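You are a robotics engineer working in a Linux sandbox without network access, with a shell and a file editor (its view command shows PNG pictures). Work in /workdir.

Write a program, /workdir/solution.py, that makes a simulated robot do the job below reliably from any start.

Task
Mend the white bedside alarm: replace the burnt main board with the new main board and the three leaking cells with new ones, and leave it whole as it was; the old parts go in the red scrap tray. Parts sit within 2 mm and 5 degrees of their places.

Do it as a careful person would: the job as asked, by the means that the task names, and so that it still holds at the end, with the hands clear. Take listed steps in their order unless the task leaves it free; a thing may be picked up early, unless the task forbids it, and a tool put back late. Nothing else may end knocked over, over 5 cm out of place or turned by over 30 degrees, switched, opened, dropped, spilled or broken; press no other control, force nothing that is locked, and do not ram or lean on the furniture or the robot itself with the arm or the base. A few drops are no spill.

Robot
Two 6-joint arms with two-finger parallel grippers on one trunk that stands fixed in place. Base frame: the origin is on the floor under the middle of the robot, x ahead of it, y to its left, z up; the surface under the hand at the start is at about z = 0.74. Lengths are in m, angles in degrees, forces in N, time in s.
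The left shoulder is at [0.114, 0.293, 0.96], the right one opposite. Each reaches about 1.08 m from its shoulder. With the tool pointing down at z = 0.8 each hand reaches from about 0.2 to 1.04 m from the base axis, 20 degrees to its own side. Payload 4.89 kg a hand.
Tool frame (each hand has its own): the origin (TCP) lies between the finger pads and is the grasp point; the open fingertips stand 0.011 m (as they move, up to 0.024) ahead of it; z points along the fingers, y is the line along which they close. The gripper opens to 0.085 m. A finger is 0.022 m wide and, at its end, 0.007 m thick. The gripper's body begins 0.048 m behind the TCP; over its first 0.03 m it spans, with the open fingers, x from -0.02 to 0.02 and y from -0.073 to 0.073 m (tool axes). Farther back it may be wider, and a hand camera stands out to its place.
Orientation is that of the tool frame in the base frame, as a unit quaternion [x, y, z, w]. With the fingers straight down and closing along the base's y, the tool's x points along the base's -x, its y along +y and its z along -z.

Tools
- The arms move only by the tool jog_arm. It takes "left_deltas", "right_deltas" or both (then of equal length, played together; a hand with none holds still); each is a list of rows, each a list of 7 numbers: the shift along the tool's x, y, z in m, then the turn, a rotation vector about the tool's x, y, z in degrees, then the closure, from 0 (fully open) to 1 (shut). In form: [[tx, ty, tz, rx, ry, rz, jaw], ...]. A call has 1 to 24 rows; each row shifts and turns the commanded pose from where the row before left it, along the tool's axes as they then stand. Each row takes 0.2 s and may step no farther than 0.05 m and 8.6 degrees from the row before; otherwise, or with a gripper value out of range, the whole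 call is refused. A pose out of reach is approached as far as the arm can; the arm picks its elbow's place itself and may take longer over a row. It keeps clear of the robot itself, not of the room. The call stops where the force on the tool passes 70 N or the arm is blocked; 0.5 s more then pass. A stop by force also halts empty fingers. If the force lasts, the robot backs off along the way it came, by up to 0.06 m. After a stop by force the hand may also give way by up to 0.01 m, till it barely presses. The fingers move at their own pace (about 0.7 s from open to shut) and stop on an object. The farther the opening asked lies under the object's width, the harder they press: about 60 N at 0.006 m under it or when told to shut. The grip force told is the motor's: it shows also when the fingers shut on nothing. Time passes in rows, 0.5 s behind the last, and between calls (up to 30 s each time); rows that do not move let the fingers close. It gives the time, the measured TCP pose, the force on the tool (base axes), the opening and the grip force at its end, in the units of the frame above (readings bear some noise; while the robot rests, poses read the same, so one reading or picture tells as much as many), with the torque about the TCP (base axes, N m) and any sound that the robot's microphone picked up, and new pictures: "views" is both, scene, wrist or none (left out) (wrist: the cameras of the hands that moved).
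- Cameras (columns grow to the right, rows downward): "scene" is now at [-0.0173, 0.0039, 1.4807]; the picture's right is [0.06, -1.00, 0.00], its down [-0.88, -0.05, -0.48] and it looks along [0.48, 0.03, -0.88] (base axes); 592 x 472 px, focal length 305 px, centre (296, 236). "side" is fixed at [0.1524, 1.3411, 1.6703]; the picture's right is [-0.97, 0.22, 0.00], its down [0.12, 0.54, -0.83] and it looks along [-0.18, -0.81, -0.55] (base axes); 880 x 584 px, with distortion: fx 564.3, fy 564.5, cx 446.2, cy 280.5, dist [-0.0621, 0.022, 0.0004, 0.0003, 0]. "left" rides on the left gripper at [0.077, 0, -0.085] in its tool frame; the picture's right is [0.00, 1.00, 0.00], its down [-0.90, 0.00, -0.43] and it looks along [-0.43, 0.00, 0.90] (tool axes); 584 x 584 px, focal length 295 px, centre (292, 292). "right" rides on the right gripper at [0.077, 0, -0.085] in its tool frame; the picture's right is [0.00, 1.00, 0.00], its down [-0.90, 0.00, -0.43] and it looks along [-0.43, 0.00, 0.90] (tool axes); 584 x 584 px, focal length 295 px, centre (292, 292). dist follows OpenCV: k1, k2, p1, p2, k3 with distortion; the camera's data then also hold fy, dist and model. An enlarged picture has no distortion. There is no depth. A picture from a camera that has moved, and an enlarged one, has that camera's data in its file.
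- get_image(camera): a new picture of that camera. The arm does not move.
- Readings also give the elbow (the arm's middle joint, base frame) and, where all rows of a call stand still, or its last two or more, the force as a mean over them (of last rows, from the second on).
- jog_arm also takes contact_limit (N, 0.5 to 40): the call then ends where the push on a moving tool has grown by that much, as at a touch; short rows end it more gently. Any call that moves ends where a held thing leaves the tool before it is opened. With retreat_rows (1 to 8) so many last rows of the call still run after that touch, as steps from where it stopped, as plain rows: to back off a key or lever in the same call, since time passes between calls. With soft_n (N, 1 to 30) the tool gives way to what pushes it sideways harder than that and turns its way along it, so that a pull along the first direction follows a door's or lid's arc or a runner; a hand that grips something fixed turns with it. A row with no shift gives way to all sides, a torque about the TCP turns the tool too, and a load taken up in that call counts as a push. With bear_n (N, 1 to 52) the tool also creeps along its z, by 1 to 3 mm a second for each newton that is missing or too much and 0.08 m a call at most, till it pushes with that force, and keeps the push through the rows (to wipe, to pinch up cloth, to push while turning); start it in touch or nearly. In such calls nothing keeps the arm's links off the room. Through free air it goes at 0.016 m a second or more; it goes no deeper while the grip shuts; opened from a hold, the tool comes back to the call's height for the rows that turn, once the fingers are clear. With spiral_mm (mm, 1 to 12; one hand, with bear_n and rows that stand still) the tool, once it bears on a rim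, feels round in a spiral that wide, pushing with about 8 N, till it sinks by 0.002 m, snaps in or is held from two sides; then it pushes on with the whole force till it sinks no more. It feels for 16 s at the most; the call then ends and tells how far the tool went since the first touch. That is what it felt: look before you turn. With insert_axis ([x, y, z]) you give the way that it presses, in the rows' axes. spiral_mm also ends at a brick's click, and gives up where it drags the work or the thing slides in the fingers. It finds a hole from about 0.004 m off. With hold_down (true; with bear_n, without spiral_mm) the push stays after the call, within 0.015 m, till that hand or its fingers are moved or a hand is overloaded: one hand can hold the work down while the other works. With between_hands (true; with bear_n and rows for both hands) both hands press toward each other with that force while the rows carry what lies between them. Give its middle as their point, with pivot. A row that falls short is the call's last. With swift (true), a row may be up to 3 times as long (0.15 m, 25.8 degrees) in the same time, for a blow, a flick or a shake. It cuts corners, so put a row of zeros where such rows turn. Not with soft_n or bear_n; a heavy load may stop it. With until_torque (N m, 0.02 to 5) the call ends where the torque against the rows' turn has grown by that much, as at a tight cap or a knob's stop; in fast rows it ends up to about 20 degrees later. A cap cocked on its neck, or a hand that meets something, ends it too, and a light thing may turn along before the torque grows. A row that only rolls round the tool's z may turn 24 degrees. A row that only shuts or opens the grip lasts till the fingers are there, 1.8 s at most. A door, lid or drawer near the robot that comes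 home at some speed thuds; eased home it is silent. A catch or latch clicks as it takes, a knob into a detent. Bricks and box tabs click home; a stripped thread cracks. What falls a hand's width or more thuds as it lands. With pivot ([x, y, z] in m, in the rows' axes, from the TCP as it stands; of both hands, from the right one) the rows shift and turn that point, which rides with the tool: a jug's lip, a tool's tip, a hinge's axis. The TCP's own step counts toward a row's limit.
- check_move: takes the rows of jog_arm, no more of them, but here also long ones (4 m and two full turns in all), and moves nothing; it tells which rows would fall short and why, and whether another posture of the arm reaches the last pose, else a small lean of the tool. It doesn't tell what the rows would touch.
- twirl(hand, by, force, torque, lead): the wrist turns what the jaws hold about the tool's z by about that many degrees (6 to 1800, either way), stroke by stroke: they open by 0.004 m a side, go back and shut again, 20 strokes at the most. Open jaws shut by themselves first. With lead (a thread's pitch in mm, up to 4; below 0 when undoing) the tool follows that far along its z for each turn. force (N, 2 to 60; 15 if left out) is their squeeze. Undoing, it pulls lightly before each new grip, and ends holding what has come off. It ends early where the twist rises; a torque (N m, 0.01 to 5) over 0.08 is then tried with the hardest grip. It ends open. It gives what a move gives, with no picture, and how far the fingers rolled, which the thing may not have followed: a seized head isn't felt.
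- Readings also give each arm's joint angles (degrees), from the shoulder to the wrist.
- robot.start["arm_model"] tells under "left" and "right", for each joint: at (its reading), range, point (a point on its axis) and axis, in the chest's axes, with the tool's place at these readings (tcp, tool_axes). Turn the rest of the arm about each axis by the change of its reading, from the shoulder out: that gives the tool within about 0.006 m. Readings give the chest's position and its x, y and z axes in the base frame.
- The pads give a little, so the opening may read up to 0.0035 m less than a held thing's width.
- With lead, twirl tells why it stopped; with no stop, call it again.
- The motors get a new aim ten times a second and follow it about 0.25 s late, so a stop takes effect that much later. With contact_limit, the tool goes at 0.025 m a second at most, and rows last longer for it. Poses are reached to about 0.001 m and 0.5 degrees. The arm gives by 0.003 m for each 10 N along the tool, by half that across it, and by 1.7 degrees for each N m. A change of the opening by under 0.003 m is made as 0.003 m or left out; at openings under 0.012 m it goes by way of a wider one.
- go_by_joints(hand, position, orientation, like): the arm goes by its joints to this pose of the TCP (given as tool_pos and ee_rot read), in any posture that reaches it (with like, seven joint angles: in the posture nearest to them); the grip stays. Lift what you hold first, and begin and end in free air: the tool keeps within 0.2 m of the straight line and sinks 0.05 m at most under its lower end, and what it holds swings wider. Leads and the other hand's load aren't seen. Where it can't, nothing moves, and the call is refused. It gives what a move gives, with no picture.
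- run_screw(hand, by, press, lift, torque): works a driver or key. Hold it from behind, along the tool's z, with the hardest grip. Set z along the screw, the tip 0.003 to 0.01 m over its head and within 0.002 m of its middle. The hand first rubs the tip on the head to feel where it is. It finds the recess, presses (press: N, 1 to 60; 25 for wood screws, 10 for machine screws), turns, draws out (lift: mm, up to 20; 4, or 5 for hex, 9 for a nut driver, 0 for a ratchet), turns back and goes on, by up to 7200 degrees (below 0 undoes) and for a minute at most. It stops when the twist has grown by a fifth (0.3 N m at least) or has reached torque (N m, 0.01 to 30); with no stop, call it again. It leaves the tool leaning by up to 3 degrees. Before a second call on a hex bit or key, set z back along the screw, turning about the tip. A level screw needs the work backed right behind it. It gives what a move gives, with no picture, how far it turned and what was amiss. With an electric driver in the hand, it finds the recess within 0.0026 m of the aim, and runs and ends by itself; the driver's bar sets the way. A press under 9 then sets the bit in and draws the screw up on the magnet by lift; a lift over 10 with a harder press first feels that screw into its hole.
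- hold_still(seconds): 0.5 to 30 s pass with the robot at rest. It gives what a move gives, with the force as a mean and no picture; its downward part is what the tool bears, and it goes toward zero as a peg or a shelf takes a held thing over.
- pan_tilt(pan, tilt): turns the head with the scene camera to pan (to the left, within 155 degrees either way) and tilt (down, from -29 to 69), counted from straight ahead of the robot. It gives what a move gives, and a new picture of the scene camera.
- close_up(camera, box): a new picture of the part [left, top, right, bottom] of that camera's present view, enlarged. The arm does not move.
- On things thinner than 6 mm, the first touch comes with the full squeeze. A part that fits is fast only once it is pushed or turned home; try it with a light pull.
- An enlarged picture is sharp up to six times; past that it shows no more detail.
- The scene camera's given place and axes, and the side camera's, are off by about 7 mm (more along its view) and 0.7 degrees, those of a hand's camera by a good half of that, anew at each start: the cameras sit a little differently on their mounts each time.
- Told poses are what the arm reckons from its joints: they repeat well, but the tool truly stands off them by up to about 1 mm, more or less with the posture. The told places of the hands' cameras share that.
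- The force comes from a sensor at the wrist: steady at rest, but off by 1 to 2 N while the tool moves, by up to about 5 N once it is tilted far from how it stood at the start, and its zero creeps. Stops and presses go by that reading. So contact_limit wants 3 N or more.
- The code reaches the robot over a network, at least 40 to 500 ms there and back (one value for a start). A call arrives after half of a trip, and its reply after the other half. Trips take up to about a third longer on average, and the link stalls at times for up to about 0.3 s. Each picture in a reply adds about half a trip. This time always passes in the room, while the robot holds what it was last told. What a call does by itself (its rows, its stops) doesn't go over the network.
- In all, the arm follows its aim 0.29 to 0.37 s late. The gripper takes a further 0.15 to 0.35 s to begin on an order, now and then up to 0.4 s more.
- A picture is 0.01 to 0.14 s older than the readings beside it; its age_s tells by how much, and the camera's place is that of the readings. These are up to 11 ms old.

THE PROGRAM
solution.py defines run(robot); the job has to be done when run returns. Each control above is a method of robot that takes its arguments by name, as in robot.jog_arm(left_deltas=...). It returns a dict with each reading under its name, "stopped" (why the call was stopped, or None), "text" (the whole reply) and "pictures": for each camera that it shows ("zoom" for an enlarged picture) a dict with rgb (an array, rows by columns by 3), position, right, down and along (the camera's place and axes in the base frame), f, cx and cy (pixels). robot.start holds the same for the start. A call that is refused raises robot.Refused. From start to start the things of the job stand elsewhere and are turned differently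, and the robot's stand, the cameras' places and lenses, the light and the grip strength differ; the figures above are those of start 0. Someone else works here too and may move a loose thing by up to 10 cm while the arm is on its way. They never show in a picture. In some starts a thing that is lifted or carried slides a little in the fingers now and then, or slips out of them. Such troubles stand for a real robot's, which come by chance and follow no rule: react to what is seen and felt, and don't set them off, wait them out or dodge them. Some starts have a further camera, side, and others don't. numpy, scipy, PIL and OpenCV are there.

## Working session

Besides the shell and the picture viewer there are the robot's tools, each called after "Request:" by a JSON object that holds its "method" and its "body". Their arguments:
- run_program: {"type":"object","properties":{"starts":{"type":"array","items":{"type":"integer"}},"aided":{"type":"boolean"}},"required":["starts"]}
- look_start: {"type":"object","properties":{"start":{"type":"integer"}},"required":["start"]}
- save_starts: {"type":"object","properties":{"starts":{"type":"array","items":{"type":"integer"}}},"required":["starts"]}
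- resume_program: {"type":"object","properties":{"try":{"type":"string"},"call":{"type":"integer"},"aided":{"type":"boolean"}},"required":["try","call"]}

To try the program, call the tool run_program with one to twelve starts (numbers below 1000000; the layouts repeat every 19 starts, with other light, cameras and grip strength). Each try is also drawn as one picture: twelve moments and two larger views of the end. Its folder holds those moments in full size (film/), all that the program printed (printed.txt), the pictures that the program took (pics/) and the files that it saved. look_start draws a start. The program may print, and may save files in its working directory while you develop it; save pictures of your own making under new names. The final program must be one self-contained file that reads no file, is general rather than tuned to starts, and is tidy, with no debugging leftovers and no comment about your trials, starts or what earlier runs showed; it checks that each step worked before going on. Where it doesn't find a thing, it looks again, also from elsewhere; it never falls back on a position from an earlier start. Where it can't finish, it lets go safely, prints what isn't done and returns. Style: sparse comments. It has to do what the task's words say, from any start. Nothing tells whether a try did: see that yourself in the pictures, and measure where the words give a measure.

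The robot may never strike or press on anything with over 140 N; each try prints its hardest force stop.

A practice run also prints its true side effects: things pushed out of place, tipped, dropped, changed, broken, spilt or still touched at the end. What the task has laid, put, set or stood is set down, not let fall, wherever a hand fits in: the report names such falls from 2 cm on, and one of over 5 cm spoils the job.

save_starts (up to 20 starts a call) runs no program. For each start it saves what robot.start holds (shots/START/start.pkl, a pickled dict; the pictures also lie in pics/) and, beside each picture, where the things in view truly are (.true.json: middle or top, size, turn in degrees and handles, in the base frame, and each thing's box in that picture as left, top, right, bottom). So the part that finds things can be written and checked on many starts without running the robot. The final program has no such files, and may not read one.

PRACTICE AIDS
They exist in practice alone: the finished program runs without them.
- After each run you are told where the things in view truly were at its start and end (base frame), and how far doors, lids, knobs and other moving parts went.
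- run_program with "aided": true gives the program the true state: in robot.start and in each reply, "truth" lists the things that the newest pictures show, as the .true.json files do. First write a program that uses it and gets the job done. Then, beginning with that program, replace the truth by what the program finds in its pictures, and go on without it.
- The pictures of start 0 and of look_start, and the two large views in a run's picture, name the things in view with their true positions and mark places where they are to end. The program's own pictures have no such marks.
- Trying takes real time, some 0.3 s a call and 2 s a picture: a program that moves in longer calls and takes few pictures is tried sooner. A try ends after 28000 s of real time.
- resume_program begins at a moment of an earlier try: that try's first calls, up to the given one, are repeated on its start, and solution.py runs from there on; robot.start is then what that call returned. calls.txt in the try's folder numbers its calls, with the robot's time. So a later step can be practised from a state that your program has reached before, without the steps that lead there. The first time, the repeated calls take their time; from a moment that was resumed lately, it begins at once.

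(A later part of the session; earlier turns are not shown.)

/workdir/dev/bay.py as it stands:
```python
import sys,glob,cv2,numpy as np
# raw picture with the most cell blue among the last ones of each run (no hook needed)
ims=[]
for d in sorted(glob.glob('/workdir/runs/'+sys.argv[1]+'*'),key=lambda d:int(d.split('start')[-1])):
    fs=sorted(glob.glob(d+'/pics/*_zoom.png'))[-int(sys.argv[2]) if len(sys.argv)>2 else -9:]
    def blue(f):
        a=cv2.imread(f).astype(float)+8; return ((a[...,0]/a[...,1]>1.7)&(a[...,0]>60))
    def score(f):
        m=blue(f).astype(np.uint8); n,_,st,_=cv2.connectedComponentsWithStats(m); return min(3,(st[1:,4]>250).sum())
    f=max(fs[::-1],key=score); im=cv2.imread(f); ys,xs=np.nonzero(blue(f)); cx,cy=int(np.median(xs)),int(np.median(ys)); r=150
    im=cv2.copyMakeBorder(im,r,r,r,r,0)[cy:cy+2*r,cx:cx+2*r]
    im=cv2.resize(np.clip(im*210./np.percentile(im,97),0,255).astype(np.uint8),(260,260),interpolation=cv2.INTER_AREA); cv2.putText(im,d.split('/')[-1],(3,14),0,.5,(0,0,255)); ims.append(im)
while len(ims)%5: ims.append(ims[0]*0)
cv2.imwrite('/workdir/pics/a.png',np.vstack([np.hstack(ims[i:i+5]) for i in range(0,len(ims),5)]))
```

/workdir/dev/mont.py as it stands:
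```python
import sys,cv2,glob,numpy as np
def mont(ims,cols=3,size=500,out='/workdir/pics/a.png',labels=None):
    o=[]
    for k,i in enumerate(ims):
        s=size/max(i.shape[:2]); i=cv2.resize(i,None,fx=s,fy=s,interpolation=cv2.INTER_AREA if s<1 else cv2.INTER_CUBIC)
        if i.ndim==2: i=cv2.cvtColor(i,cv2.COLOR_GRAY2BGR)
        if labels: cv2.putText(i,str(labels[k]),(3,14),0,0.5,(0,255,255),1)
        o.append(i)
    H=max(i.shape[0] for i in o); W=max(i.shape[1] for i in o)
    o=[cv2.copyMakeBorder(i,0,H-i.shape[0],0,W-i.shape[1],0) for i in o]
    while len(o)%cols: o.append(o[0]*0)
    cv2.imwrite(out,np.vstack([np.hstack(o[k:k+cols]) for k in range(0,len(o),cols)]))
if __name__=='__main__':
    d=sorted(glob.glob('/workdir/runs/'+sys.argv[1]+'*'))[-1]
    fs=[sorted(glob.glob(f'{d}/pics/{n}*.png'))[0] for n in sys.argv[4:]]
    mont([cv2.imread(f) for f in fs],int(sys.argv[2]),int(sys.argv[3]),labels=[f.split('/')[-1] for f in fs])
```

Request:
{"method": "run_program", "body": {"starts": [153,154,174,156,157,158,159,4711,28315,90210,333777,812345]}}

```text
start 153: the program ran to its end; ended at 649 s after 331 calls; force stops 0; side effects: none; picture: runs/056_start153/film.png
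truly, at the start (base frame, m): clock front case middle [0.413, 0.158, 0.759], turned -134.0 degrees; new main board middle [0.34, -0.017, 0.764], turned -90.0 degrees; clock back shell middle [0.411, 0.159, 0.775], turned -134.0 degrees; new cell middle [0.283, 0.007, 0.756], turned 2.0 degrees; new cell middle [0.232, -0.16, 0.745], turned -164.0 degrees; new cell middle [0.432, -0.248, 0.745], turned 157.0 degrees; battery bay lid middle [0.402, 0.149, 0.785], turned -134.0 degrees; red scrap tray top [0.49, -0.082, 0.755], turned -90.0 degrees; teal t-shirt middle [0.594, 0.637, 0.776], its own corners (two of the hem, then the upper outer ends) [[0.539, 0.592, 0.741], [0.576, 0.708, 0.741], [0.517, 0.637, 0.744], [0.618, 0.557, 0.741]], the middle of its top edge [0.553, 0.557, 0.762], 14% lying open; scrap tray middle [0.49, -0.082, 0.764], turned -90.0 degrees; leaflet middle [0.783, 0.143, 0.873], turned -95.0 degrees; project board middle [0.415, 0.123, 0.75], turned -90.0 degrees; banana plug middle [0.454, 0.748, 0.746], turned 180.0 degrees
truly, at the end (base frame, m): clock front case middle [0.418, 0.16, 0.759], turned -134.0 degrees; new main board middle [0.432, 0.177, 0.767], turned -134.0 degrees; clock back shell middle [0.416, 0.162, 0.775], turned -134.0 degrees; new cell middle [0.423, 0.169, 0.784], turned -134.0 degrees; new cell middle [0.39, 0.134, 0.784], turned 46.0 degrees; new cell middle [0.407, 0.151, 0.784], turned -134.0 degrees; battery bay lid middle [0.407, 0.151, 0.785], turned -134.0 degrees; burnt main board middle [0.487, -0.127, 0.76], turned 179.0 degrees; leaking cell middle [0.491, -0.076, 0.76], turned -90.0 degrees; leaking cell middle [0.49, -0.051, 0.76], turned -90.0 degrees; leaking cell middle [0.491, -0.02,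 0.76], turned -90.0 degrees; red scrap tray top [0.49, -0.082, 0.755], turned -90.0 degrees; teal t-shirt middle [0.594, 0.637, 0.776], its own corners (two of the hem, then the upper outer ends) [[0.539, 0.592, 0.741], [0.576, 0.708, 0.741], [0.517, 0.637, 0.744], [0.618, 0.557, 0.741]], the middle of its top edge [0.553, 0.557, 0.762], 14% lying open; banana plug middle [0.416, 0.748, 0.746], turned 180.0 degrees; banana plug middle [0.454, 0.748, 0.746], turned 180.0 degrees; banana plug middle [0.416, -0.502, 0.746], turned 0.0 degrees
The clock is mended.

start 154: the program ran to its end; ended at 727 s after 377 calls; force stops 0; side effects: none; picture: runs/056_start154/film.png
truly, at the start (base frame, m): clock front case middle [0.382, 0.146, 0.759], turned -57.0 degrees; new main board middle [0.34, -0.067, 0.764], turned -90.0 degrees; clock back shell middle [0.38, 0.145, 0.775], turned -57.0 degrees; new cell middle [0.463, 0.031, 0.756], turned -76.0 degrees; new cell middle [0.425, -0.019, 0.756], turned -77.0 degrees; new cell middle [0.309, -0.308, 0.745], turned -134.0 degrees; battery bay lid middle [0.388, 0.133, 0.785], turned -57.0 degrees; red scrap tray top [0.49, -0.132, 0.755], turned -90.0 degrees; scrap tray middle [0.49, -0.132, 0.764], turned -90.0 degrees; leaflet middle [0.798, -0.024, 0.873], turned -89.0 degrees; project board middle [0.415, 0.073, 0.75], turned -90.0 degrees; teal t-shirt middle [0.594, 0.587, 0.776], its own corners (two of the hem, then the upper outer ends) [[0.539, 0.542, 0.741], [0.576, 0.658, 0.741], [0.517, 0.587, 0.744], [0.618, 0.507, 0.741]], the middle of its top edge [0.553, 0.507, 0.762], 14% lying open
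truly, at the end (base frame, m): clock front case middle [0.392, 0.149, 0.759], turned -57.0 degrees; new main board middle [0.379, 0.167, 0.767], turned -57.0 degrees; clock back shell middle [0.39, 0.148, 0.775], turned -57.0 degrees; new cell middle [0.398, 0.136, 0.785], turned -57.0 degrees; new cell middle [0.411, 0.116, 0.784], turned -57.0 degrees; new cell middle [0.385, 0.157, 0.785], turned -57.0 degrees; battery bay lid middle [0.398, 0.136, 0.785], turned -57.0 degrees; burnt main board middle [0.491, -0.18, 0.76], turned 0.0 degrees; leaking cell middle [0.491, -0.13, 0.76], turned 90.0 degrees; leaking cell middle [0.491, -0.101, 0.76], turned 91.0 degrees; leaking cell middle [0.491, -0.076, 0.76], turned 89.0 degrees; red scrap tray top [0.49, -0.132, 0.755], turned -90.0 degrees; teal t-shirt middle [0.594, 0.587, 0.776], its own corners (two of the hem, then the upper outer ends) [[0.539, 0.542, 0.741], [0.576, 0.658, 0.741], [0.517, 0.587, 0.744], [0.618, 0.507, 0.741]], the middle of its top edge [0.553, 0.507, 0.762], 14% lying open; banana plug middle [0.416, 0.698, 0.746], turned 180.0 degrees; banana plug middle [0.454, 0.698, 0.746], turned 180.0 degrees; banana plug middle [0.374, 0.698, 0.746], turned 180.0 degrees
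The clock is mended.

start 174: the program ran to its end; ended at 967 s after 481 calls; force stops 0; side effects: none; picture: runs/056_start174/film.png
truly, at the start (base frame, m): clock front case middle [0.451, 0.073, 0.759], turned -128.0 degrees; new main board middle [0.426, -0.076, 0.764], turned -96.0 degrees; clock back shell middle [0.45, 0.075, 0.775], turned -128.0 degrees; new cell middle [0.41, -0.17, 0.756], turned 8.0 degrees; new cell middle [0.351, -0.183, 0.756], turned 17.0 degrees; new cell middle [0.431, -0.235, 0.756], turned -114.0 degrees; battery bay lid middle [0.441, 0.064, 0.785], turned -128.0 degrees; red scrap tray top [0.568, -0.157, 0.755], turned -96.0 degrees; scrap tray middle [0.568, -0.157, 0.764], turned -96.0 degrees; leaflet middle [0.852, 0.146, 0.873], turned -88.0 degrees; teal t-shirt middle [0.644, 0.587, 0.776], its own corners (two of the hem, then the upper outer ends) [[0.589, 0.542, 0.741], [0.626, 0.658, 0.741], [0.567, 0.587, 0.744], [0.668, 0.507, 0.741]], the middle of its top edge [0.603, 0.507, 0.762], 14% lying open; project board middle [0.515, 0.055, 0.75], turned -96.0 degrees; folded grey t-shirt middle [0.714, -0.491, 0.769], turned -89.0 degrees; folded grey t-shirt middle [0.731, -0.486, 0.749], turned -91.0 degrees
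truly, at the end (base frame, m): clock front case middle [0.458, 0.074, 0.759], turned -128.0 degrees; new main board middle [0.47, 0.092, 0.767], turned -128.0 degrees; clock back shell middle [0.457, 0.075, 0.775], turned -128.0 degrees; new cell middle [0.448, 0.064, 0.784], turned -128.0 degrees; new cell middle [0.434, 0.045, 0.784], turned -128.0 degrees; new cell middle [0.463, 0.083, 0.784], turned -128.0 degrees; battery bay lid middle [0.448, 0.064, 0.785], turned -128.0 degrees; burnt main board middle [0.575, -0.115, 0.76], turned 173.0 degrees; leaking cell middle [0.569, -0.164, 0.76], turned -96.0 degrees; leaking cell middle [0.564, -0.203, 0.76], turned 83.0 degrees; leaking cell middle [0.564, -0.218, 0.76], turned -96.0 degrees; red scrap tray top [0.569, -0.159, 0.755], turned -96.0 degrees; banana plug middle [0.424, 0.698, 0.746], turned 180.0 degrees; banana plug middle [0.466, 0.698, 0.746], turned 180.0 degrees; banana plug middle [0.504, 0.698, 0.746], turned 180.0 degrees; teal t-shirt middle [0.644, 0.587, 0.776], its own corners (two of the hem, then the upper outer ends) [[0.589, 0.542, 0.741], [0.626, 0.658, 0.741], [0.567, 0.587, 0.744], [0.668, 0.507, 0.741]], the middle of its top edge [0.603, 0.507, 0.762], 14% lying open
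The clock is mended.

start 156: the program ran to its end; ended at 707 s after 394 calls; force stops 0; side effects: none; picture: runs/056_start156/film.png
truly, at the start (base frame, m): clock front case middle [0.345, 0.077, 0.759], turned -79.0 degrees; new main board middle [0.349, -0.05, 0.764], turned -94.0 degrees; clock back shell middle [0.344, 0.076, 0.775], turned -79.0 degrees; new cell middle [0.397, -0.066, 0.756], turned 131.0 degrees; new cell middle [0.475, -0.128, 0.756], turned 59.0 degrees; new cell middle [0.269, -0.182, 0.756], turned 153.0 degrees; battery bay lid middle [0.346, 0.063, 0.785], turned -79.0 degrees; red scrap tray top [0.513, 0.047, 0.755], turned -24.0 degrees; leaflet middle [0.772, 0.231, 0.873], turned -99.0 degrees; scrap tray middle [0.513, 0.047, 0.764], turned -24.0 degrees; project board middle [0.433, 0.084, 0.75], turned -94.0 degrees; teal t-shirt middle [0.594, 0.637, 0.776], its own corners (two of the hem, then the upper outer ends) [[0.539, 0.592, 0.741], [0.576, 0.708, 0.741], [0.517, 0.637, 0.744], [0.618, 0.557, 0.741]], the middle of its top edge [0.553, 0.557, 0.762], 14% lying open
truly, at the end (base frame, m): clock front case middle [0.354, 0.074, 0.759], turned -77.0 degrees; new main board middle [0.347, 0.095, 0.767], turned -77.0 degrees; clock back shell middle [0.352, 0.074, 0.775], turned -77.0 degrees; new cell middle [0.35, 0.084, 0.784], turned -78.0 degrees; new cell middle [0.36, 0.037, 0.784], turned -78.0 degrees; new cell middle [0.355, 0.06, 0.784], turned -78.0 degrees; battery bay lid middle [0.355, 0.06, 0.785], turned -77.0 degrees; burnt main board middle [0.555, 0.028, 0.76], turned -113.0 degrees; leaking cell middle [0.509, 0.049, 0.76], turned -25.0 degrees; leaking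 cell middle [0.482, 0.062, 0.76], turned -22.0 degrees; leaking cell middle [0.463, 0.07, 0.76], turned -25.0 degrees; red scrap tray top [0.513, 0.047, 0.755], turned -24.0 degrees; teal t-shirt middle [0.594, 0.637, 0.776], its own corners (two of the hem, then the upper outer ends) [[0.539, 0.592, 0.741], [0.576, 0.708, 0.741], [0.517, 0.637, 0.744], [0.618, 0.557, 0.741]], the middle of its top edge [0.553, 0.557, 0.762], 14% lying open; banana plug middle [0.416, -0.502, 0.746], turned 0.0 degrees; banana plug middle [0.416, 0.748, 0.746], turned 180.0 degrees; banana plug middle [0.454, -0.502, 0.746], turned 0.0 degrees
The clock is mended.

start 157: the program ran to its end; ended at 728 s after 384 calls; force stops 0; side effects: none; picture: runs/056_start157/film.png
truly, at the start (base frame, m): clock front case middle [0.395, 0.15, 0.759], turned -96.0 degrees; new main board middle [0.345, -0.067, 0.764], turned -89.0 degrees; clock back shell middle [0.393, 0.15, 0.775], turned -96.0 degrees; new cell middle [0.288, -0.159, 0.756], turned 100.0 degrees; new cell middle [0.419, 0.017, 0.756], turned 129.0 degrees; new cell middle [0.37, -0.26, 0.745], turned -89.0 degrees; battery bay lid middle [0.391, 0.136, 0.785], turned -96.0 degrees; red scrap tray top [0.496, -0.13, 0.755], turned -89.0 degrees; scrap tray middle [0.496, -0.13, 0.764], turned -89.0 degrees; teal t-shirt middle [0.594, 0.587, 0.776], its own corners (two of the hem, then the upper outer ends) [[0.539, 0.542, 0.741], [0.576, 0.658, 0.741], [0.517, 0.587, 0.744], [0.618, 0.507, 0.741]], the middle of its top edge [0.553, 0.507, 0.762], 14% lying open; leaflet middle [0.754, 0.058, 0.873], turned -85.0 degrees; project board middle [0.417, 0.074, 0.75], turned -89.0 degrees
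truly, at the end (base frame, m): clock front case middle [0.401, 0.153, 0.759], turned -95.0 degrees; new main board middle [0.401, 0.175, 0.767], turned -95.0 degrees; clock back shell middle [0.399, 0.153, 0.775], turned -95.0 degrees; new cell middle [0.4, 0.163, 0.785], turned -95.0 degrees; new cell middle [0.396, 0.115, 0.784], turned -95.0 degrees; new cell middle [0.398, 0.139, 0.784], turned 85.0 degrees; battery bay lid middle [0.398, 0.139, 0.785], turned -95.0 degrees; burnt main board middle [0.496, -0.176, 0.76], turned -179.0 degrees; leaking cell middle [0.495, -0.124, 0.76], turned -90.0 degrees; leaking cell middle [0.496, -0.099, 0.76], turned -89.0 degrees; leaking cell middle [0.495, -0.072, 0.76], turned -88.0 degrees; red scrap tray top [0.496, -0.13, 0.755], turned -89.0 degrees; teal t-shirt middle [0.594, 0.587, 0.776], its own corners (two of the hem, then the upper outer ends) [[0.539, 0.542, 0.741], [0.576, 0.658, 0.741], [0.517, 0.587, 0.744], [0.618, 0.507, 0.741]], the middle of its top edge [0.553, 0.507, 0.762], 14% lying open; banana plug middle [0.416, 0.698, 0.746], turned 180.0 degrees; banana plug middle [0.454, 0.698, 0.746], turned 180.0 degrees; banana plug middle [0.374, 0.698, 0.746], turned 180.0 degrees
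The clock is mended.

start 158: the program ran to its end; ended at 687 s after 370 calls; force stops 0; side effects: none; picture: runs/056_start158/film.png
truly, at the start (base frame, m): clock front case middle [0.518, 0.081, 0.759], turned -106.0 degrees; new main board middle [0.355, -0.087, 0.764], turned -91.0 degrees; clock back shell middle [0.517, 0.081, 0.775], turned -106.0 degrees; new cell middle [0.417, 0.065, 0.756], turned -44.0 degrees; new cell middle [0.408, -0.021, 0.756], turned 100.0 degrees; new cell middle [0.28, -0.256, 0.756], turned -40.0 degrees; battery bay lid middle [0.513, 0.068, 0.785], turned -106.0 degrees; red scrap tray top [0.504, -0.155, 0.755], turned -91.0 degrees; folded grey t-shirt middle [0.664, -0.491, 0.769], turned -89.0 degrees; scrap tray middle [0.504, -0.155, 0.764], turned -91.0 degrees; folded grey t-shirt middle [0.681, -0.486, 0.749], turned -91.0 degrees; teal t-shirt middle [0.594, 0.587, 0.776], its own corners (two of the hem, then the upper outer ends) [[0.539, 0.542, 0.741], [0.576, 0.658, 0.741], [0.517, 0.587, 0.744], [0.618, 0.507, 0.741]], the middle of its top edge [0.553, 0.507, 0.762], 14% lying open; project board middle [0.433, 0.051, 0.75], turned -91.0 degrees; leaflet middle [0.786, 0.125, 0.873], turned -70.0 degrees; banana plug middle [0.454, 0.698, 0.746], turned 180.0 degrees
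truly, at the end (base frame, m): clock front case middle [0.522, 0.082, 0.759], turned -105.0 degrees; new main board middle [0.526, 0.104, 0.767], turned -105.0 degrees; clock back shell middle [0.52, 0.082, 0.775], turned -105.0 degrees; new cell middle [0.523, 0.092, 0.784], turned -105.0 degrees; new cell middle [0.516, 0.069, 0.784], turned -105.0 degrees; new cell middle [0.51, 0.046, 0.784], turned -105.0 degrees; battery bay lid middle [0.516, 0.069, 0.785], turned -105.0 degrees; burnt main board middle [0.503, -0.202, 0.76], turned 178.0 degrees; leaking cell middle [0.504, -0.153, 0.76], turned -92.0 degrees; leaking cell middle [0.505, -0.124, 0.76], turned -92.0 degrees; leaking cell middle [0.506, -0.098, 0.76], turned -91.0 degrees; red scrap tray top [0.504, -0.155, 0.755], turned -91.0 degrees; teal t-shirt middle [0.594, 0.587, 0.776], its own corners (two of the hem, then the upper outer ends) [[0.539, 0.542, 0.741], [0.576, 0.658, 0.741], [0.517, 0.587, 0.744], [0.618, 0.507, 0.741]], the middle of its top edge [0.553, 0.507, 0.762], 14% lying open; banana plug middle [0.416, 0.698, 0.746], turned 180.0 degrees; banana plug middle [0.454, 0.698, 0.746], turned 180.0 degrees; banana plug middle [0.374, 0.698, 0.746], turned 180.0 degrees
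The clock is mended.

start 159: the program ran to its end; ended at 851 s after 430 calls; force stops 0; side effects: none; picture: runs/056_start159/film.png
truly, at the start (base frame, m): clock front case middle [0.463, 0.172, 0.759], turned -72.0 degrees; new main board middle [0.34, -0.017, 0.764], turned -90.0 degrees; clock back shell middle [0.461, 0.172, 0.775], turned -72.0 degrees; new cell middle [0.246, -0.086, 0.745], turned 1.0 degrees; new cell middle [0.25, -0.037, 0.754], turned 102.0 degrees; new cell middle [0.268, -0.254, 0.745], turned -174.0 degrees; battery bay lid middle [0.466, 0.158, 0.785], turned -72.0 degrees; red scrap tray top [0.496, -0.037, 0.755], turned -86.0 degrees; scrap tray middle [0.496, -0.037, 0.764], turned -86.0 degrees; teal t-shirt middle [0.593, 0.637, 0.776], its own corners (two of the hem, then the upper outer ends) [[0.538, 0.592, 0.741], [0.576, 0.708, 0.741], [0.517, 0.637, 0.744], [0.618, 0.557, 0.741]], the middle of its top edge [0.553, 0.557, 0.762], 14% lying open; project board middle [0.415, 0.123, 0.75], turned -90.0 degrees; leaflet middle [0.791, 0.173, 0.873], turned -100.0 degrees; banana plug middle [0.454, 0.748, 0.746], turned -180.0 degrees
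truly, at the end (base frame, m): clock front case middle [0.465, 0.176, 0.759], turned -70.0 degrees; new main board middle [0.456, 0.196, 0.767], turned -71.0 degrees; clock back shell middle [0.463, 0.176, 0.775], turned -70.0 degrees; new cell middle [0.46, 0.185, 0.784], turned -70.0 degrees; new cell middle [0.476, 0.14, 0.784], turned -71.0 degrees; new cell middle [0.468, 0.162, 0.784], turned -70.0 degrees; battery bay lid middle [0.468, 0.162, 0.785], turned -70.0 degrees; burnt main board middle [0.501, -0.084, 0.76], turned 3.0 degrees; leaking cell middle [0.493, -0.031, 0.76], turned 94.0 degrees; leaking cell middle [0.495, -0.001, 0.76], turned 95.0 degrees; leaking cell middle [0.49, 0.035, 0.76], turned -86.0 degrees; red scrap tray top [0.497, -0.038, 0.755], turned -86.0 degrees; teal t-shirt middle [0.593, 0.637, 0.776], its own corners (two of the hem, then the upper outer ends) [[0.538, 0.592, 0.741], [0.576, 0.708, 0.741], [0.517, 0.637, 0.744], [0.618, 0.557, 0.741]], the middle of its top edge [0.553, 0.557, 0.762], 14% lying open; banana plug middle [0.454, 0.748, 0.746], turned -180.0 degrees; banana plug middle [0.416, -0.501, 0.746], turned 0.0 degrees; banana plug middle [0.454, -0.501, 0.746], turned 0.0 degrees
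The clock is mended.

start 4711: the program ran to its end; ended at 694 s after 380 calls; force stops 0; side effects: none; picture: runs/056_start4711/film.png
truly, at the start (base frame, m): clock front case middle [0.47, 0.218, 0.759], turned -106.0 degrees; new main board middle [0.477, 0.096, 0.764], turned -93.0 degrees; clock back shell middle [0.469, 0.219, 0.775], turned -106.0 degrees; new cell middle [0.521, 0.008, 0.756], turned 162.0 degrees; new cell middle [0.414, -0.005, 0.756], turned -147.0 degrees; new cell middle [0.394, -0.06, 0.756], turned -149.0 degrees; battery bay lid middle [0.465, 0.205, 0.785], turned -106.0 degrees; red scrap tray top [0.653, 0.124, 0.755], turned -162.0 degrees; scrap tray middle [0.653, 0.124, 0.764], turned -162.0 degrees; teal t-shirt middle [0.694, 0.737, 0.776], its own corners (two of the hem, then the upper outer ends) [[0.639, 0.692, 0.741], [0.676, 0.808, 0.741], [0.617, 0.737, 0.744], [0.718, 0.657, 0.741]], the middle of its top edge [0.653, 0.657, 0.762], 14% lying open; project board middle [0.56, 0.232, 0.75], turned -93.0 degrees; leaflet middle [0.877, 0.097, 0.873], turned -93.0 degrees; banana plug middle [0.516, 0.848, 0.746], turned 180.0 degrees; banana plug middle [0.554, 0.848, 0.746], turned 180.0 degrees; banana plug middle [0.474, 0.848, 0.746], turned 180.0 degrees; banana plug middle [0.436, 0.848, 0.746], turned -180.0 degrees
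truly, at the end (base frame, m): clock front case middle [0.478, 0.222, 0.759], turned -105.0 degrees; new main board middle [0.482, 0.244, 0.767], turned -105.0 degrees; clock back shell middle [0.476, 0.223, 0.775], turned -105.0 degrees; new cell middle [0.479, 0.233, 0.785], turned -105.0 degrees; new cell middle [0.473, 0.209, 0.785], turned -105.0 degrees; new cell middle [0.467, 0.186, 0.784], turned -105.0 degrees; battery bay lid middle [0.473, 0.209, 0.785], turned -105.0 degrees; burnt main board middle [0.61, 0.11, 0.76], turned -72.0 degrees; leaking cell middle [0.653, 0.124, 0.76], turned 18.0 degrees; leaking cell middle [0.699, 0.14, 0.76], turned -162.0 degrees; leaking cell middle [0.712, 0.144, 0.76], turned 18.0 degrees; red scrap tray top [0.653, 0.124, 0.755], turned -162.0 degrees; jack plug middle [0.394, -0.403, 0.746], turned 0.0 degrees; banana plug middle [0.436, -0.402, 0.746], turned 0.0 degrees; banana plug middle [0.474, -0.402, 0.746], turned 0.0 degrees; jack plug middle [0.356, -0.403, 0.746], turned 0.0 degrees
The clock is mended.

start 28315: the program ran to its end; ended at 792 s after 382 calls; force stops 0; side effects: none; picture: runs/056_start28315/film.png
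truly, at the start (base frame, m): clock front case middle [0.395, 0.15, 0.759], turned -96.0 degrees; new main board middle [0.345, -0.067, 0.764], turned -89.0 degrees; clock back shell middle [0.393, 0.15, 0.775], turned -96.0 degrees; new cell middle [0.288, -0.159, 0.756], turned 100.0 degrees; new cell middle [0.419, 0.017, 0.756], turned 129.0 degrees; new cell middle [0.37, -0.26, 0.745], turned -89.0 degrees; battery bay lid middle [0.391, 0.136, 0.785], turned -96.0 degrees; red scrap tray top [0.496, -0.13, 0.755], turned -89.0 degrees; scrap tray middle [0.496, -0.13, 0.764], turned -89.0 degrees; leaflet middle [0.754, 0.058, 0.873], turned -85.0 degrees; project board middle [0.417, 0.074, 0.75], turned -89.0 degrees; teal t-shirt middle [0.594, 0.587, 0.776], its own corners (two of the hem, then the upper outer ends) [[0.539, 0.542, 0.741], [0.576, 0.658, 0.741], [0.517, 0.587, 0.744], [0.618, 0.507, 0.741]], the middle of its top edge [0.553, 0.507, 0.762], 14% lying open
truly, at the end (base frame, m): clock front case middle [0.396, 0.153, 0.759], turned -95.0 degrees; new main board middle [0.396, 0.175, 0.767], turned -95.0 degrees; clock back shell middle [0.394, 0.153, 0.775], turned -94.0 degrees; new cell middle [0.395, 0.163, 0.784], turned -95.0 degrees; new cell middle [0.393, 0.139, 0.785], turned -95.0 degrees; new cell middle [0.391, 0.115, 0.784], turned 85.0 degrees; battery bay lid middle [0.393, 0.139, 0.785], turned -94.0 degrees; burnt main board middle [0.498, -0.175, 0.76], turned -178.0 degrees; leaking cell middle [0.496, -0.123, 0.76], turned -89.0 degrees; leaking cell middle [0.496, -0.097, 0.76], turned -90.0 degrees; leaking cell middle [0.496, -0.075, 0.76], turned -89.0 degrees; red scrap tray top [0.496, -0.13, 0.755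], turned -89.0 degrees; teal t-shirt middle [0.594, 0.587, 0.776], its own corners (two of the hem, then the upper outer ends) [[0.539, 0.542, 0.741], [0.576, 0.658, 0.741], [0.517, 0.587, 0.744], [0.618, 0.507, 0.741]], the middle of its top edge [0.553, 0.507, 0.762], 14% lying open; banana plug middle [0.416, 0.698, 0.746], turned 180.0 degrees; banana plug middle [0.454, 0.698, 0.746], turned 180.0 degrees; banana plug middle [0.374, 0.698, 0.746], turned 180.0 degrees
The clock is mended.

start 90210: the program ran to its end; ended at 589 s after 336 calls; force stops 0; side effects: none; picture: runs/056_start90210/film.png
truly, at the start (base frame, m): clock front case middle [0.542, 0.171, 0.759], turned -104.0 degrees; new main board middle [0.39, 0.033, 0.764], turned -90.0 degrees; clock back shell middle [0.54, 0.171, 0.775], turned -104.0 degrees; new cell middle [0.316, -0.019, 0.756], turned -151.0 degrees; new cell middle [0.384, 0.142, 0.756], turned -133.0 degrees; new cell middle [0.41, -0.221, 0.745], turned -113.0 degrees; battery bay lid middle [0.537, 0.158, 0.785], turned -104.0 degrees; red scrap tray top [0.54, -0.032, 0.755], turned -90.0 degrees; scrap tray middle [0.54, -0.032, 0.764], turned -90.0 degrees; project board middle [0.465, 0.173, 0.75], turned -90.0 degrees; leaflet middle [0.816, 0.059, 0.873], turned -82.0 degrees
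truly, at the end (base frame, m): clock front case middle [0.548, 0.177, 0.759], turned -104.0 degrees; new main board middle [0.552, 0.199, 0.767], turned -104.0 degrees; clock back shell middle [0.546, 0.177, 0.775], turned -104.0 degrees; new cell middle [0.537, 0.14, 0.784], turned -104.0 degrees; new cell middle [0.549, 0.187, 0.784], turned -104.0 degrees; battery bay lid middle [0.543, 0.164, 0.785], turned -104.0 degrees; burnt main board middle [0.54, -0.076, 0.76], turned 179.0 degrees; leaking cell middle [0.541, -0.026, 0.76], turned -91.0 degrees; leaking cell middle [0.541, 0.002, 0.76], turned -90.0 degrees; leaking cell middle [0.542, 0.026, 0.76], turned -90.0 degrees; red scrap tray top [0.54, -0.032, 0.755], turned -90.0 degrees; banana plug middle [0.424, -0.452, 0.746], turned 0.0 degrees; banana plug middle [0.386, -0.452, 0.746], turned 0.0 degrees; banana plug middle [0.466, -0.452, 0.746], turned 0.0 degrees; jack plug middle [0.344, -0.453, 0.746], turned 0.0 degrees; banana plug middle [0.504, -0.452, 0.746], turned 0.0 degrees
The clock is mended.

start 333777: the program ran to its end; ended at 748 s after 393 calls; force stops 0; side effects: none; picture: runs/056_start333777/film.png
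truly, at the start (base frame, m): clock front case middle [0.345, 0.077, 0.759], turned -79.0 degrees; new main board middle [0.349, -0.05, 0.764], turned -94.0 degrees; clock back shell middle [0.344, 0.076, 0.775], turned -79.0 degrees; new cell middle [0.397, -0.066, 0.756], turned 131.0 degrees; new cell middle [0.475, -0.128, 0.756], turned 59.0 degrees; new cell middle [0.269, -0.182, 0.756], turned 153.0 degrees; battery bay lid middle [0.346, 0.063, 0.785], turned -79.0 degrees; red scrap tray top [0.513, 0.047, 0.755], turned -24.0 degrees; scrap tray middle [0.513, 0.047, 0.764], turned -24.0 degrees; leaflet middle [0.772, 0.231, 0.873], turned -99.0 degrees; project board middle [0.433, 0.084, 0.75], turned -94.0 degrees; folded grey t-shirt middle [0.664, -0.441, 0.769], turned -89.0 degrees; folded grey t-shirt middle [0.681, -0.436, 0.749], turned -91.0 degrees; teal t-shirt middle [0.594, 0.637, 0.776], its own corners (two of the hem, then the upper outer ends) [[0.539, 0.592, 0.741], [0.576, 0.708, 0.741], [0.517, 0.637, 0.744], [0.618, 0.557, 0.741]], the middle of its top edge [0.553, 0.557, 0.762], 14% lying open; banana plug middle [0.454, -0.502, 0.746], turned 0.0 degrees; banana plug middle [0.416, -0.502, 0.746], turned 0.0 degrees
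truly, at the end (base frame, m): clock front case middle [0.344, 0.078, 0.759], turned -75.0 degrees; new main board middle [0.337, 0.099, 0.767], turned -74.0 degrees; clock back shell middle [0.342, 0.078, 0.775], turned -75.0 degrees; new cell middle [0.34, 0.088, 0.785], turned 105.0 degrees; new cell middle [0.346, 0.064, 0.784], turned -75.0 degrees; new cell middle [0.352, 0.041, 0.785], turned -75.0 degrees; battery bay lid middle [0.346, 0.064, 0.785], turned -75.0 degrees; burnt main board middle [0.47, 0.066, 0.76], turned -114.0 degrees; leaking cell middle [0.512, 0.047, 0.76], turned -24.0 degrees; leaking cell middle [0.55, 0.032, 0.76], turned 157.0 degrees; leaking cell middle [0.562, 0.026, 0.76], turned -24.0 degrees; red scrap tray top [0.513, 0.047, 0.755], turned -24.0 degrees; teal t-shirt middle [0.594, 0.637, 0.776], its own corners (two of the hem, then the upper outer ends) [[0.539, 0.592, 0.741], [0.576, 0.708, 0.741], [0.517, 0.637, 0.744], [0.618, 0.557, 0.741]], the middle of its top edge [0.553, 0.557, 0.762], 14% lying open; banana plug middle [0.416, 0.748, 0.746], turned 180.0 degrees; banana plug middle [0.416, -0.502, 0.746], turned 0.0 degrees; banana plug middle [0.454, 0.748, 0.746], turned 180.0 degrees
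The clock is mended.

start 812345: the program ran to its end; ended at 668 s after 359 calls; force stops 0; side effects: none; picture: runs/056_start812345/film.png
truly, at the start (base frame, m): clock front case middle [0.393, 0.173, 0.759], turned -79.0 degrees; new main board middle [0.34, 0.033, 0.764], turned -90.0 degrees; clock back shell middle [0.391, 0.173, 0.775], turned -79.0 degrees; new cell middle [0.391, 0.005, 0.756], turned -144.0 degrees; new cell middle [0.265, -0.076, 0.756], turned 31.0 degrees; new cell middle [0.348, -0.213, 0.745], turned 40.0 degrees; battery bay lid middle [0.394, 0.159, 0.785], turned -79.0 degrees; red scrap tray top [0.49, -0.032, 0.755], turned -90.0 degrees; scrap tray middle [0.49, -0.032, 0.764], turned -90.0 degrees; leaflet middle [0.765, 0.066, 0.873], turned -82.0 degrees; project board middle [0.415, 0.173, 0.75], turned -90.0 degrees; teal t-shirt middle [0.594, 0.687, 0.776], its own corners (two of the hem, then the upper outer ends) [[0.539, 0.642, 0.741], [0.576, 0.758, 0.741], [0.517, 0.687, 0.744], [0.618, 0.607, 0.741]], the middle of its top edge [0.553, 0.607, 0.762], 14% lying open
truly, at the end (base frame, m): clock front case middle [0.395, 0.175, 0.759], turned -77.0 degrees; new main board middle [0.388, 0.196, 0.767], turned -77.0 degrees; clock back shell middle [0.393, 0.175, 0.775], turned -77.0 degrees; new cell middle [0.391, 0.184, 0.784], turned -77.0 degrees; new cell middle [0.396, 0.161, 0.784], turned -77.0 degrees; new cell middle [0.402, 0.138, 0.784], turned -77.0 degrees; battery bay lid middle [0.396, 0.161, 0.785], turned -77.0 degrees; burnt main board middle [0.491, 0.013, 0.76], turned 0.0 degrees; leaking cell middle [0.489, -0.036, 0.76], turned 90.0 degrees; leaking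 cell middle [0.489, -0.067, 0.76], turned 89.0 degrees; leaking cell middle [0.489, -0.1, 0.76], turned -91.0 degrees; red scrap tray top [0.49, -0.032, 0.755], turned -90.0 degrees; banana plug middle [0.416, -0.452, 0.746], turned 0.0 degrees; banana plug middle [0.454, -0.452, 0.746], turned 0.0 degrees; banana plug middle [0.374, -0.452, 0.746], turned 0.0 degrees; banana plug middle [0.336, -0.452, 0.746], turned 0.0 degrees
The clock is mended.
```

```bash
cd /workdir; (cd dev && python3 bay.py 056); for d in runs/056_start*; do echo "$d calls=$(wc -l < $d/calls.txt) hold_still=$(grep -c hold_still $d/calls.txt) printed=$(cat $d/printed.txt | tr '\n' '|')"; done
```

```text
runs/056_start153 calls=331 hold_still=0 printed=The clock is mended.|
runs/056_start154 calls=377 hold_still=0 printed=The clock is mended.|
runs/056_start156 calls=394 hold_still=0 printed=The clock is mended.|
runs/056_start157 calls=384 hold_still=0 printed=The clock is mended.|
runs/056_start158 calls=370 hold_still=1 printed=The clock is mended.|
runs/056_start159 calls=430 hold_still=0 printed=The clock is mended.|
runs/056_start174 calls=481 hold_still=0 printed=The clock is mended.|
runs/056_start28315 calls=382 hold_still=0 printed=The clock is mended.|
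runs/056_start333777 calls=393 hold_still=0 printed=The clock is mended.|
runs/056_start4711 calls=380 hold_still=0 printed=The clock is mended.|
runs/056_start812345 calls=359 hold_still=0 printed=The clock is mended.|
runs/056_start90210 calls=336 hold_still=0 printed=The clock is mended.|
```

View /workdir/pics/a.png

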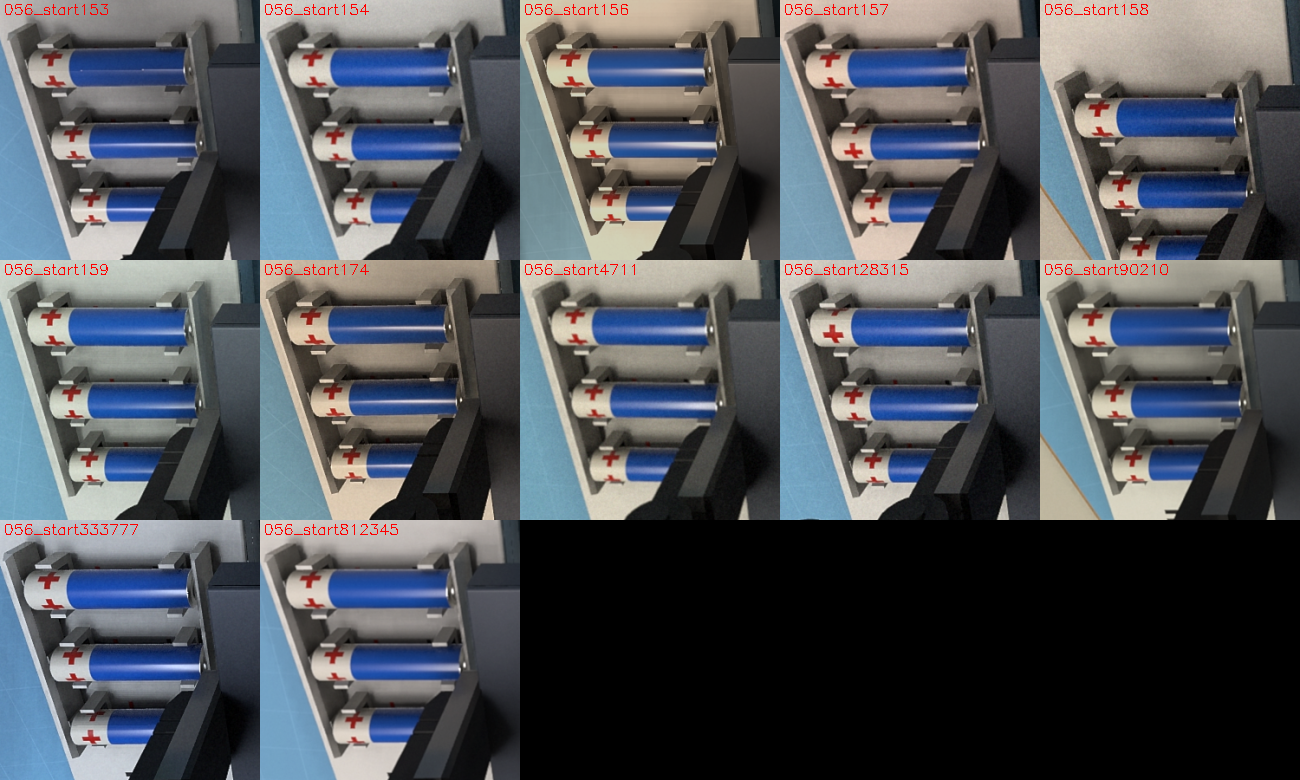

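```bash
cd /workdir && cat > dev/all.py <<'E'
import sys,glob,cv2
sys.path.insert(0,'/workdir/dev')
from mont import mont
d=glob.glob('/workdir/runs/'+sys.argv[1])[0]
fs=[f for f in sorted(glob.glob(d+'/pics/*.png')) if int(f.split('/')[-1][:3])>=int(sys.argv[3])]
mont([cv2.imread(f) for f in fs],10,150,out='/workdir/pics/'+sys.argv[2]+'.png',labels=[f.split('/')[-1][:3] for f in fs])
E
python3 dev/all.py 056_start174 a 56; python3 dev/all.py 056_start158 b 56; n=$(grep hold_still runs/056_start158/calls.txt | cut -d' ' -f1); sed -n "$((n-8)),$((n+8))p" runs/056_start158/calls.txt | tr '\n' ';'; echo; head -$n runs/056_start158/calls.txt | grep -c "close_up\|get_image\|pan_tilt"; ls runs/056_start158/pics | grep png | grep -v ^000 | cat -n | awk '{printf "%s:%s ",$1,substr($2,1,3)}'
```

```text
59 123.1 s jog_arm;60 124.5 s jog_arm;61 125.9 s jog_arm;62 127.2 s jog_arm;63 128.8 s jog_arm;64 130.9 s jog_arm;65 135.5 s jog_arm;66 139.2 s jog_arm;67 140.6 s hold_still;68 141.9 s jog_arm;69 143.4 s jog_arm;70 145.0 s jog_arm;71 146.6 s jog_arm;72 146.9 s close_up;73 148.8 s jog_arm;74 149.0 s close_up;75 153.3 s jog_arm;
18
1:004 2:005 3:006 4:007 5:010 6:013 7:023 8:025 9:028 10:030 11:034 12:037 13:047 14:050 15:053 16:055 17:060 18:071 19:092 20:094 21:110 22:121 23:131 24:142 25:152 26:163 27:173 28:186 29:190 30:213 31:226 32:233 33:245 34:247 35:255 36:256 37:272 38:273 39:275 40:277 41:284 42:286 43:304 44:306 45:321 46:323 47:329 48:330 49:342 50:344 51:354 52:355 53:365 54:367 55:375 56:376 57:387 58:389 59:397 60:399 61:414 62:416 
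```

View /workdir/pics/a.png

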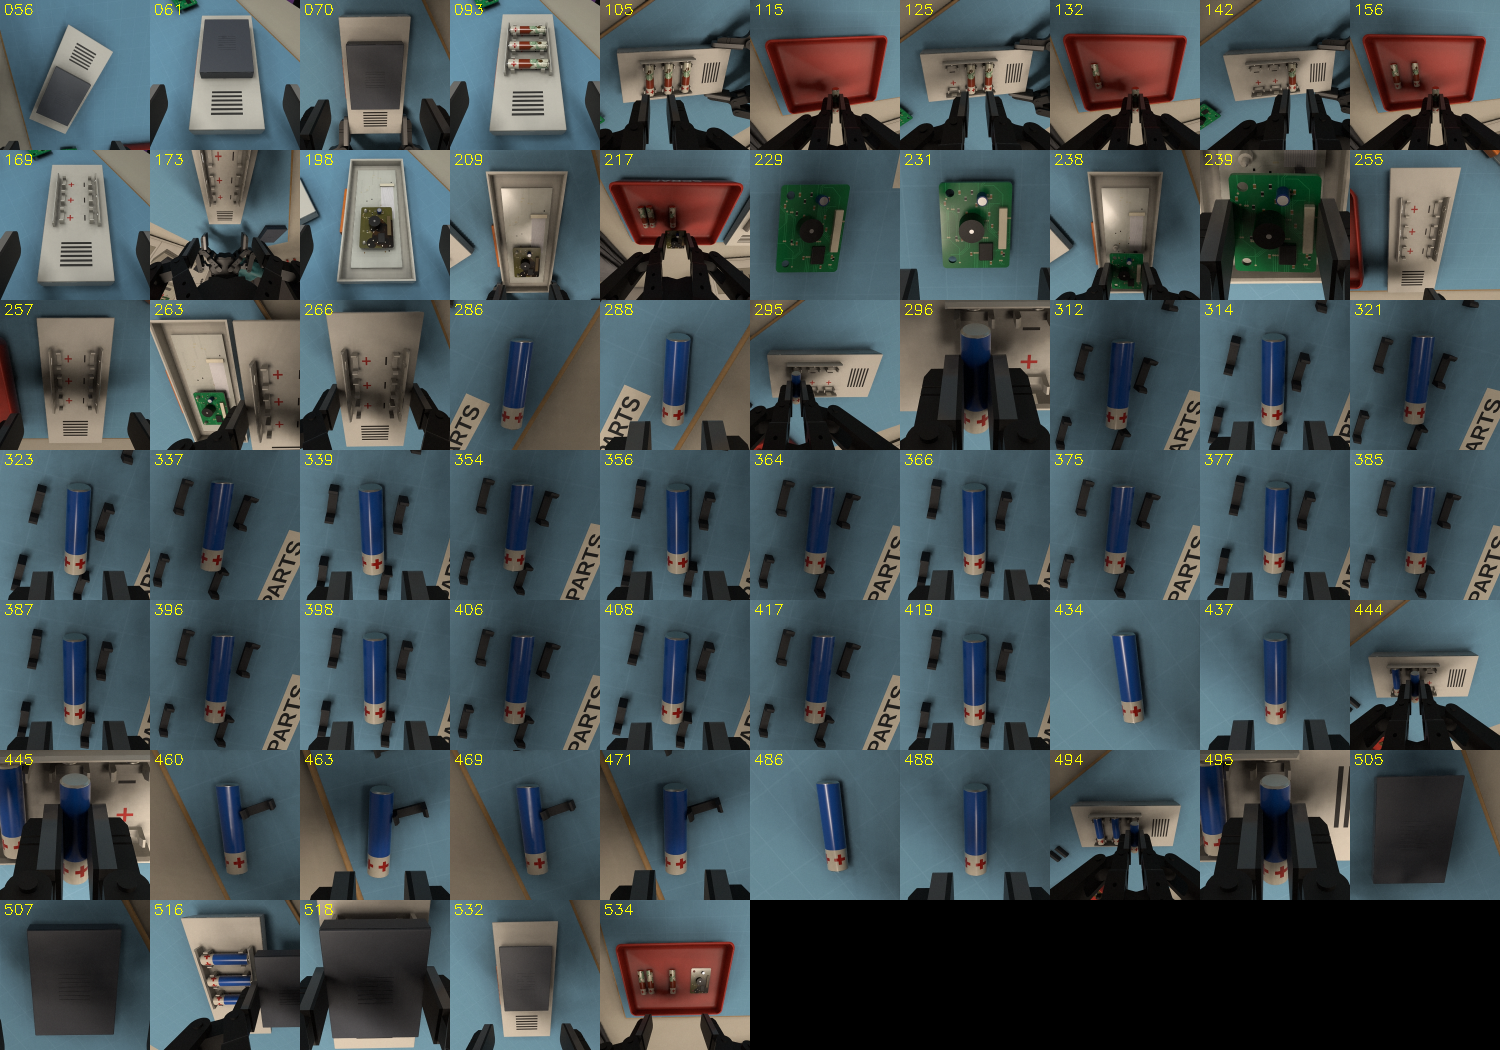

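View /workdir/pics/b.png

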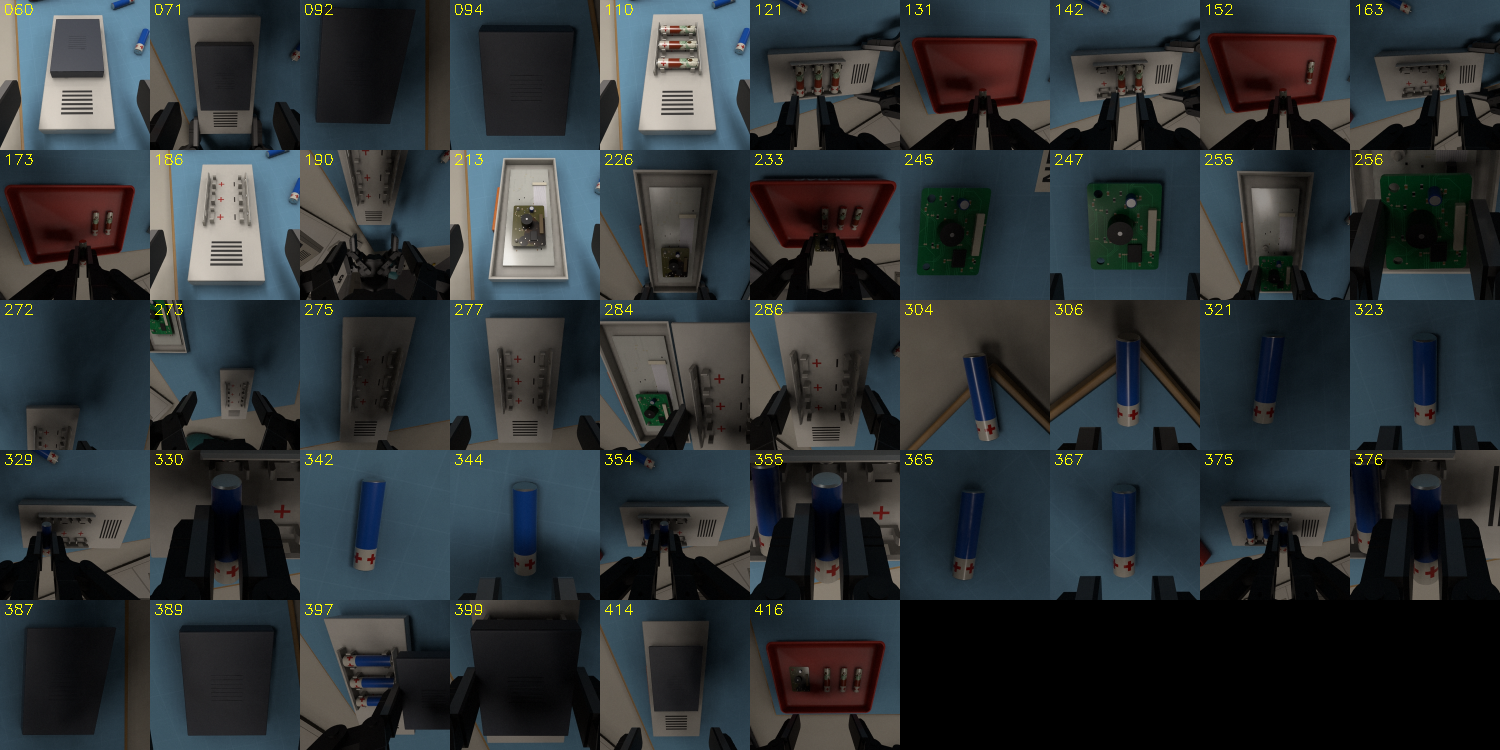

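```bash
cd /workdir; cmp solution.py dev/solution_v10.py && echo same
```

```text
same
```

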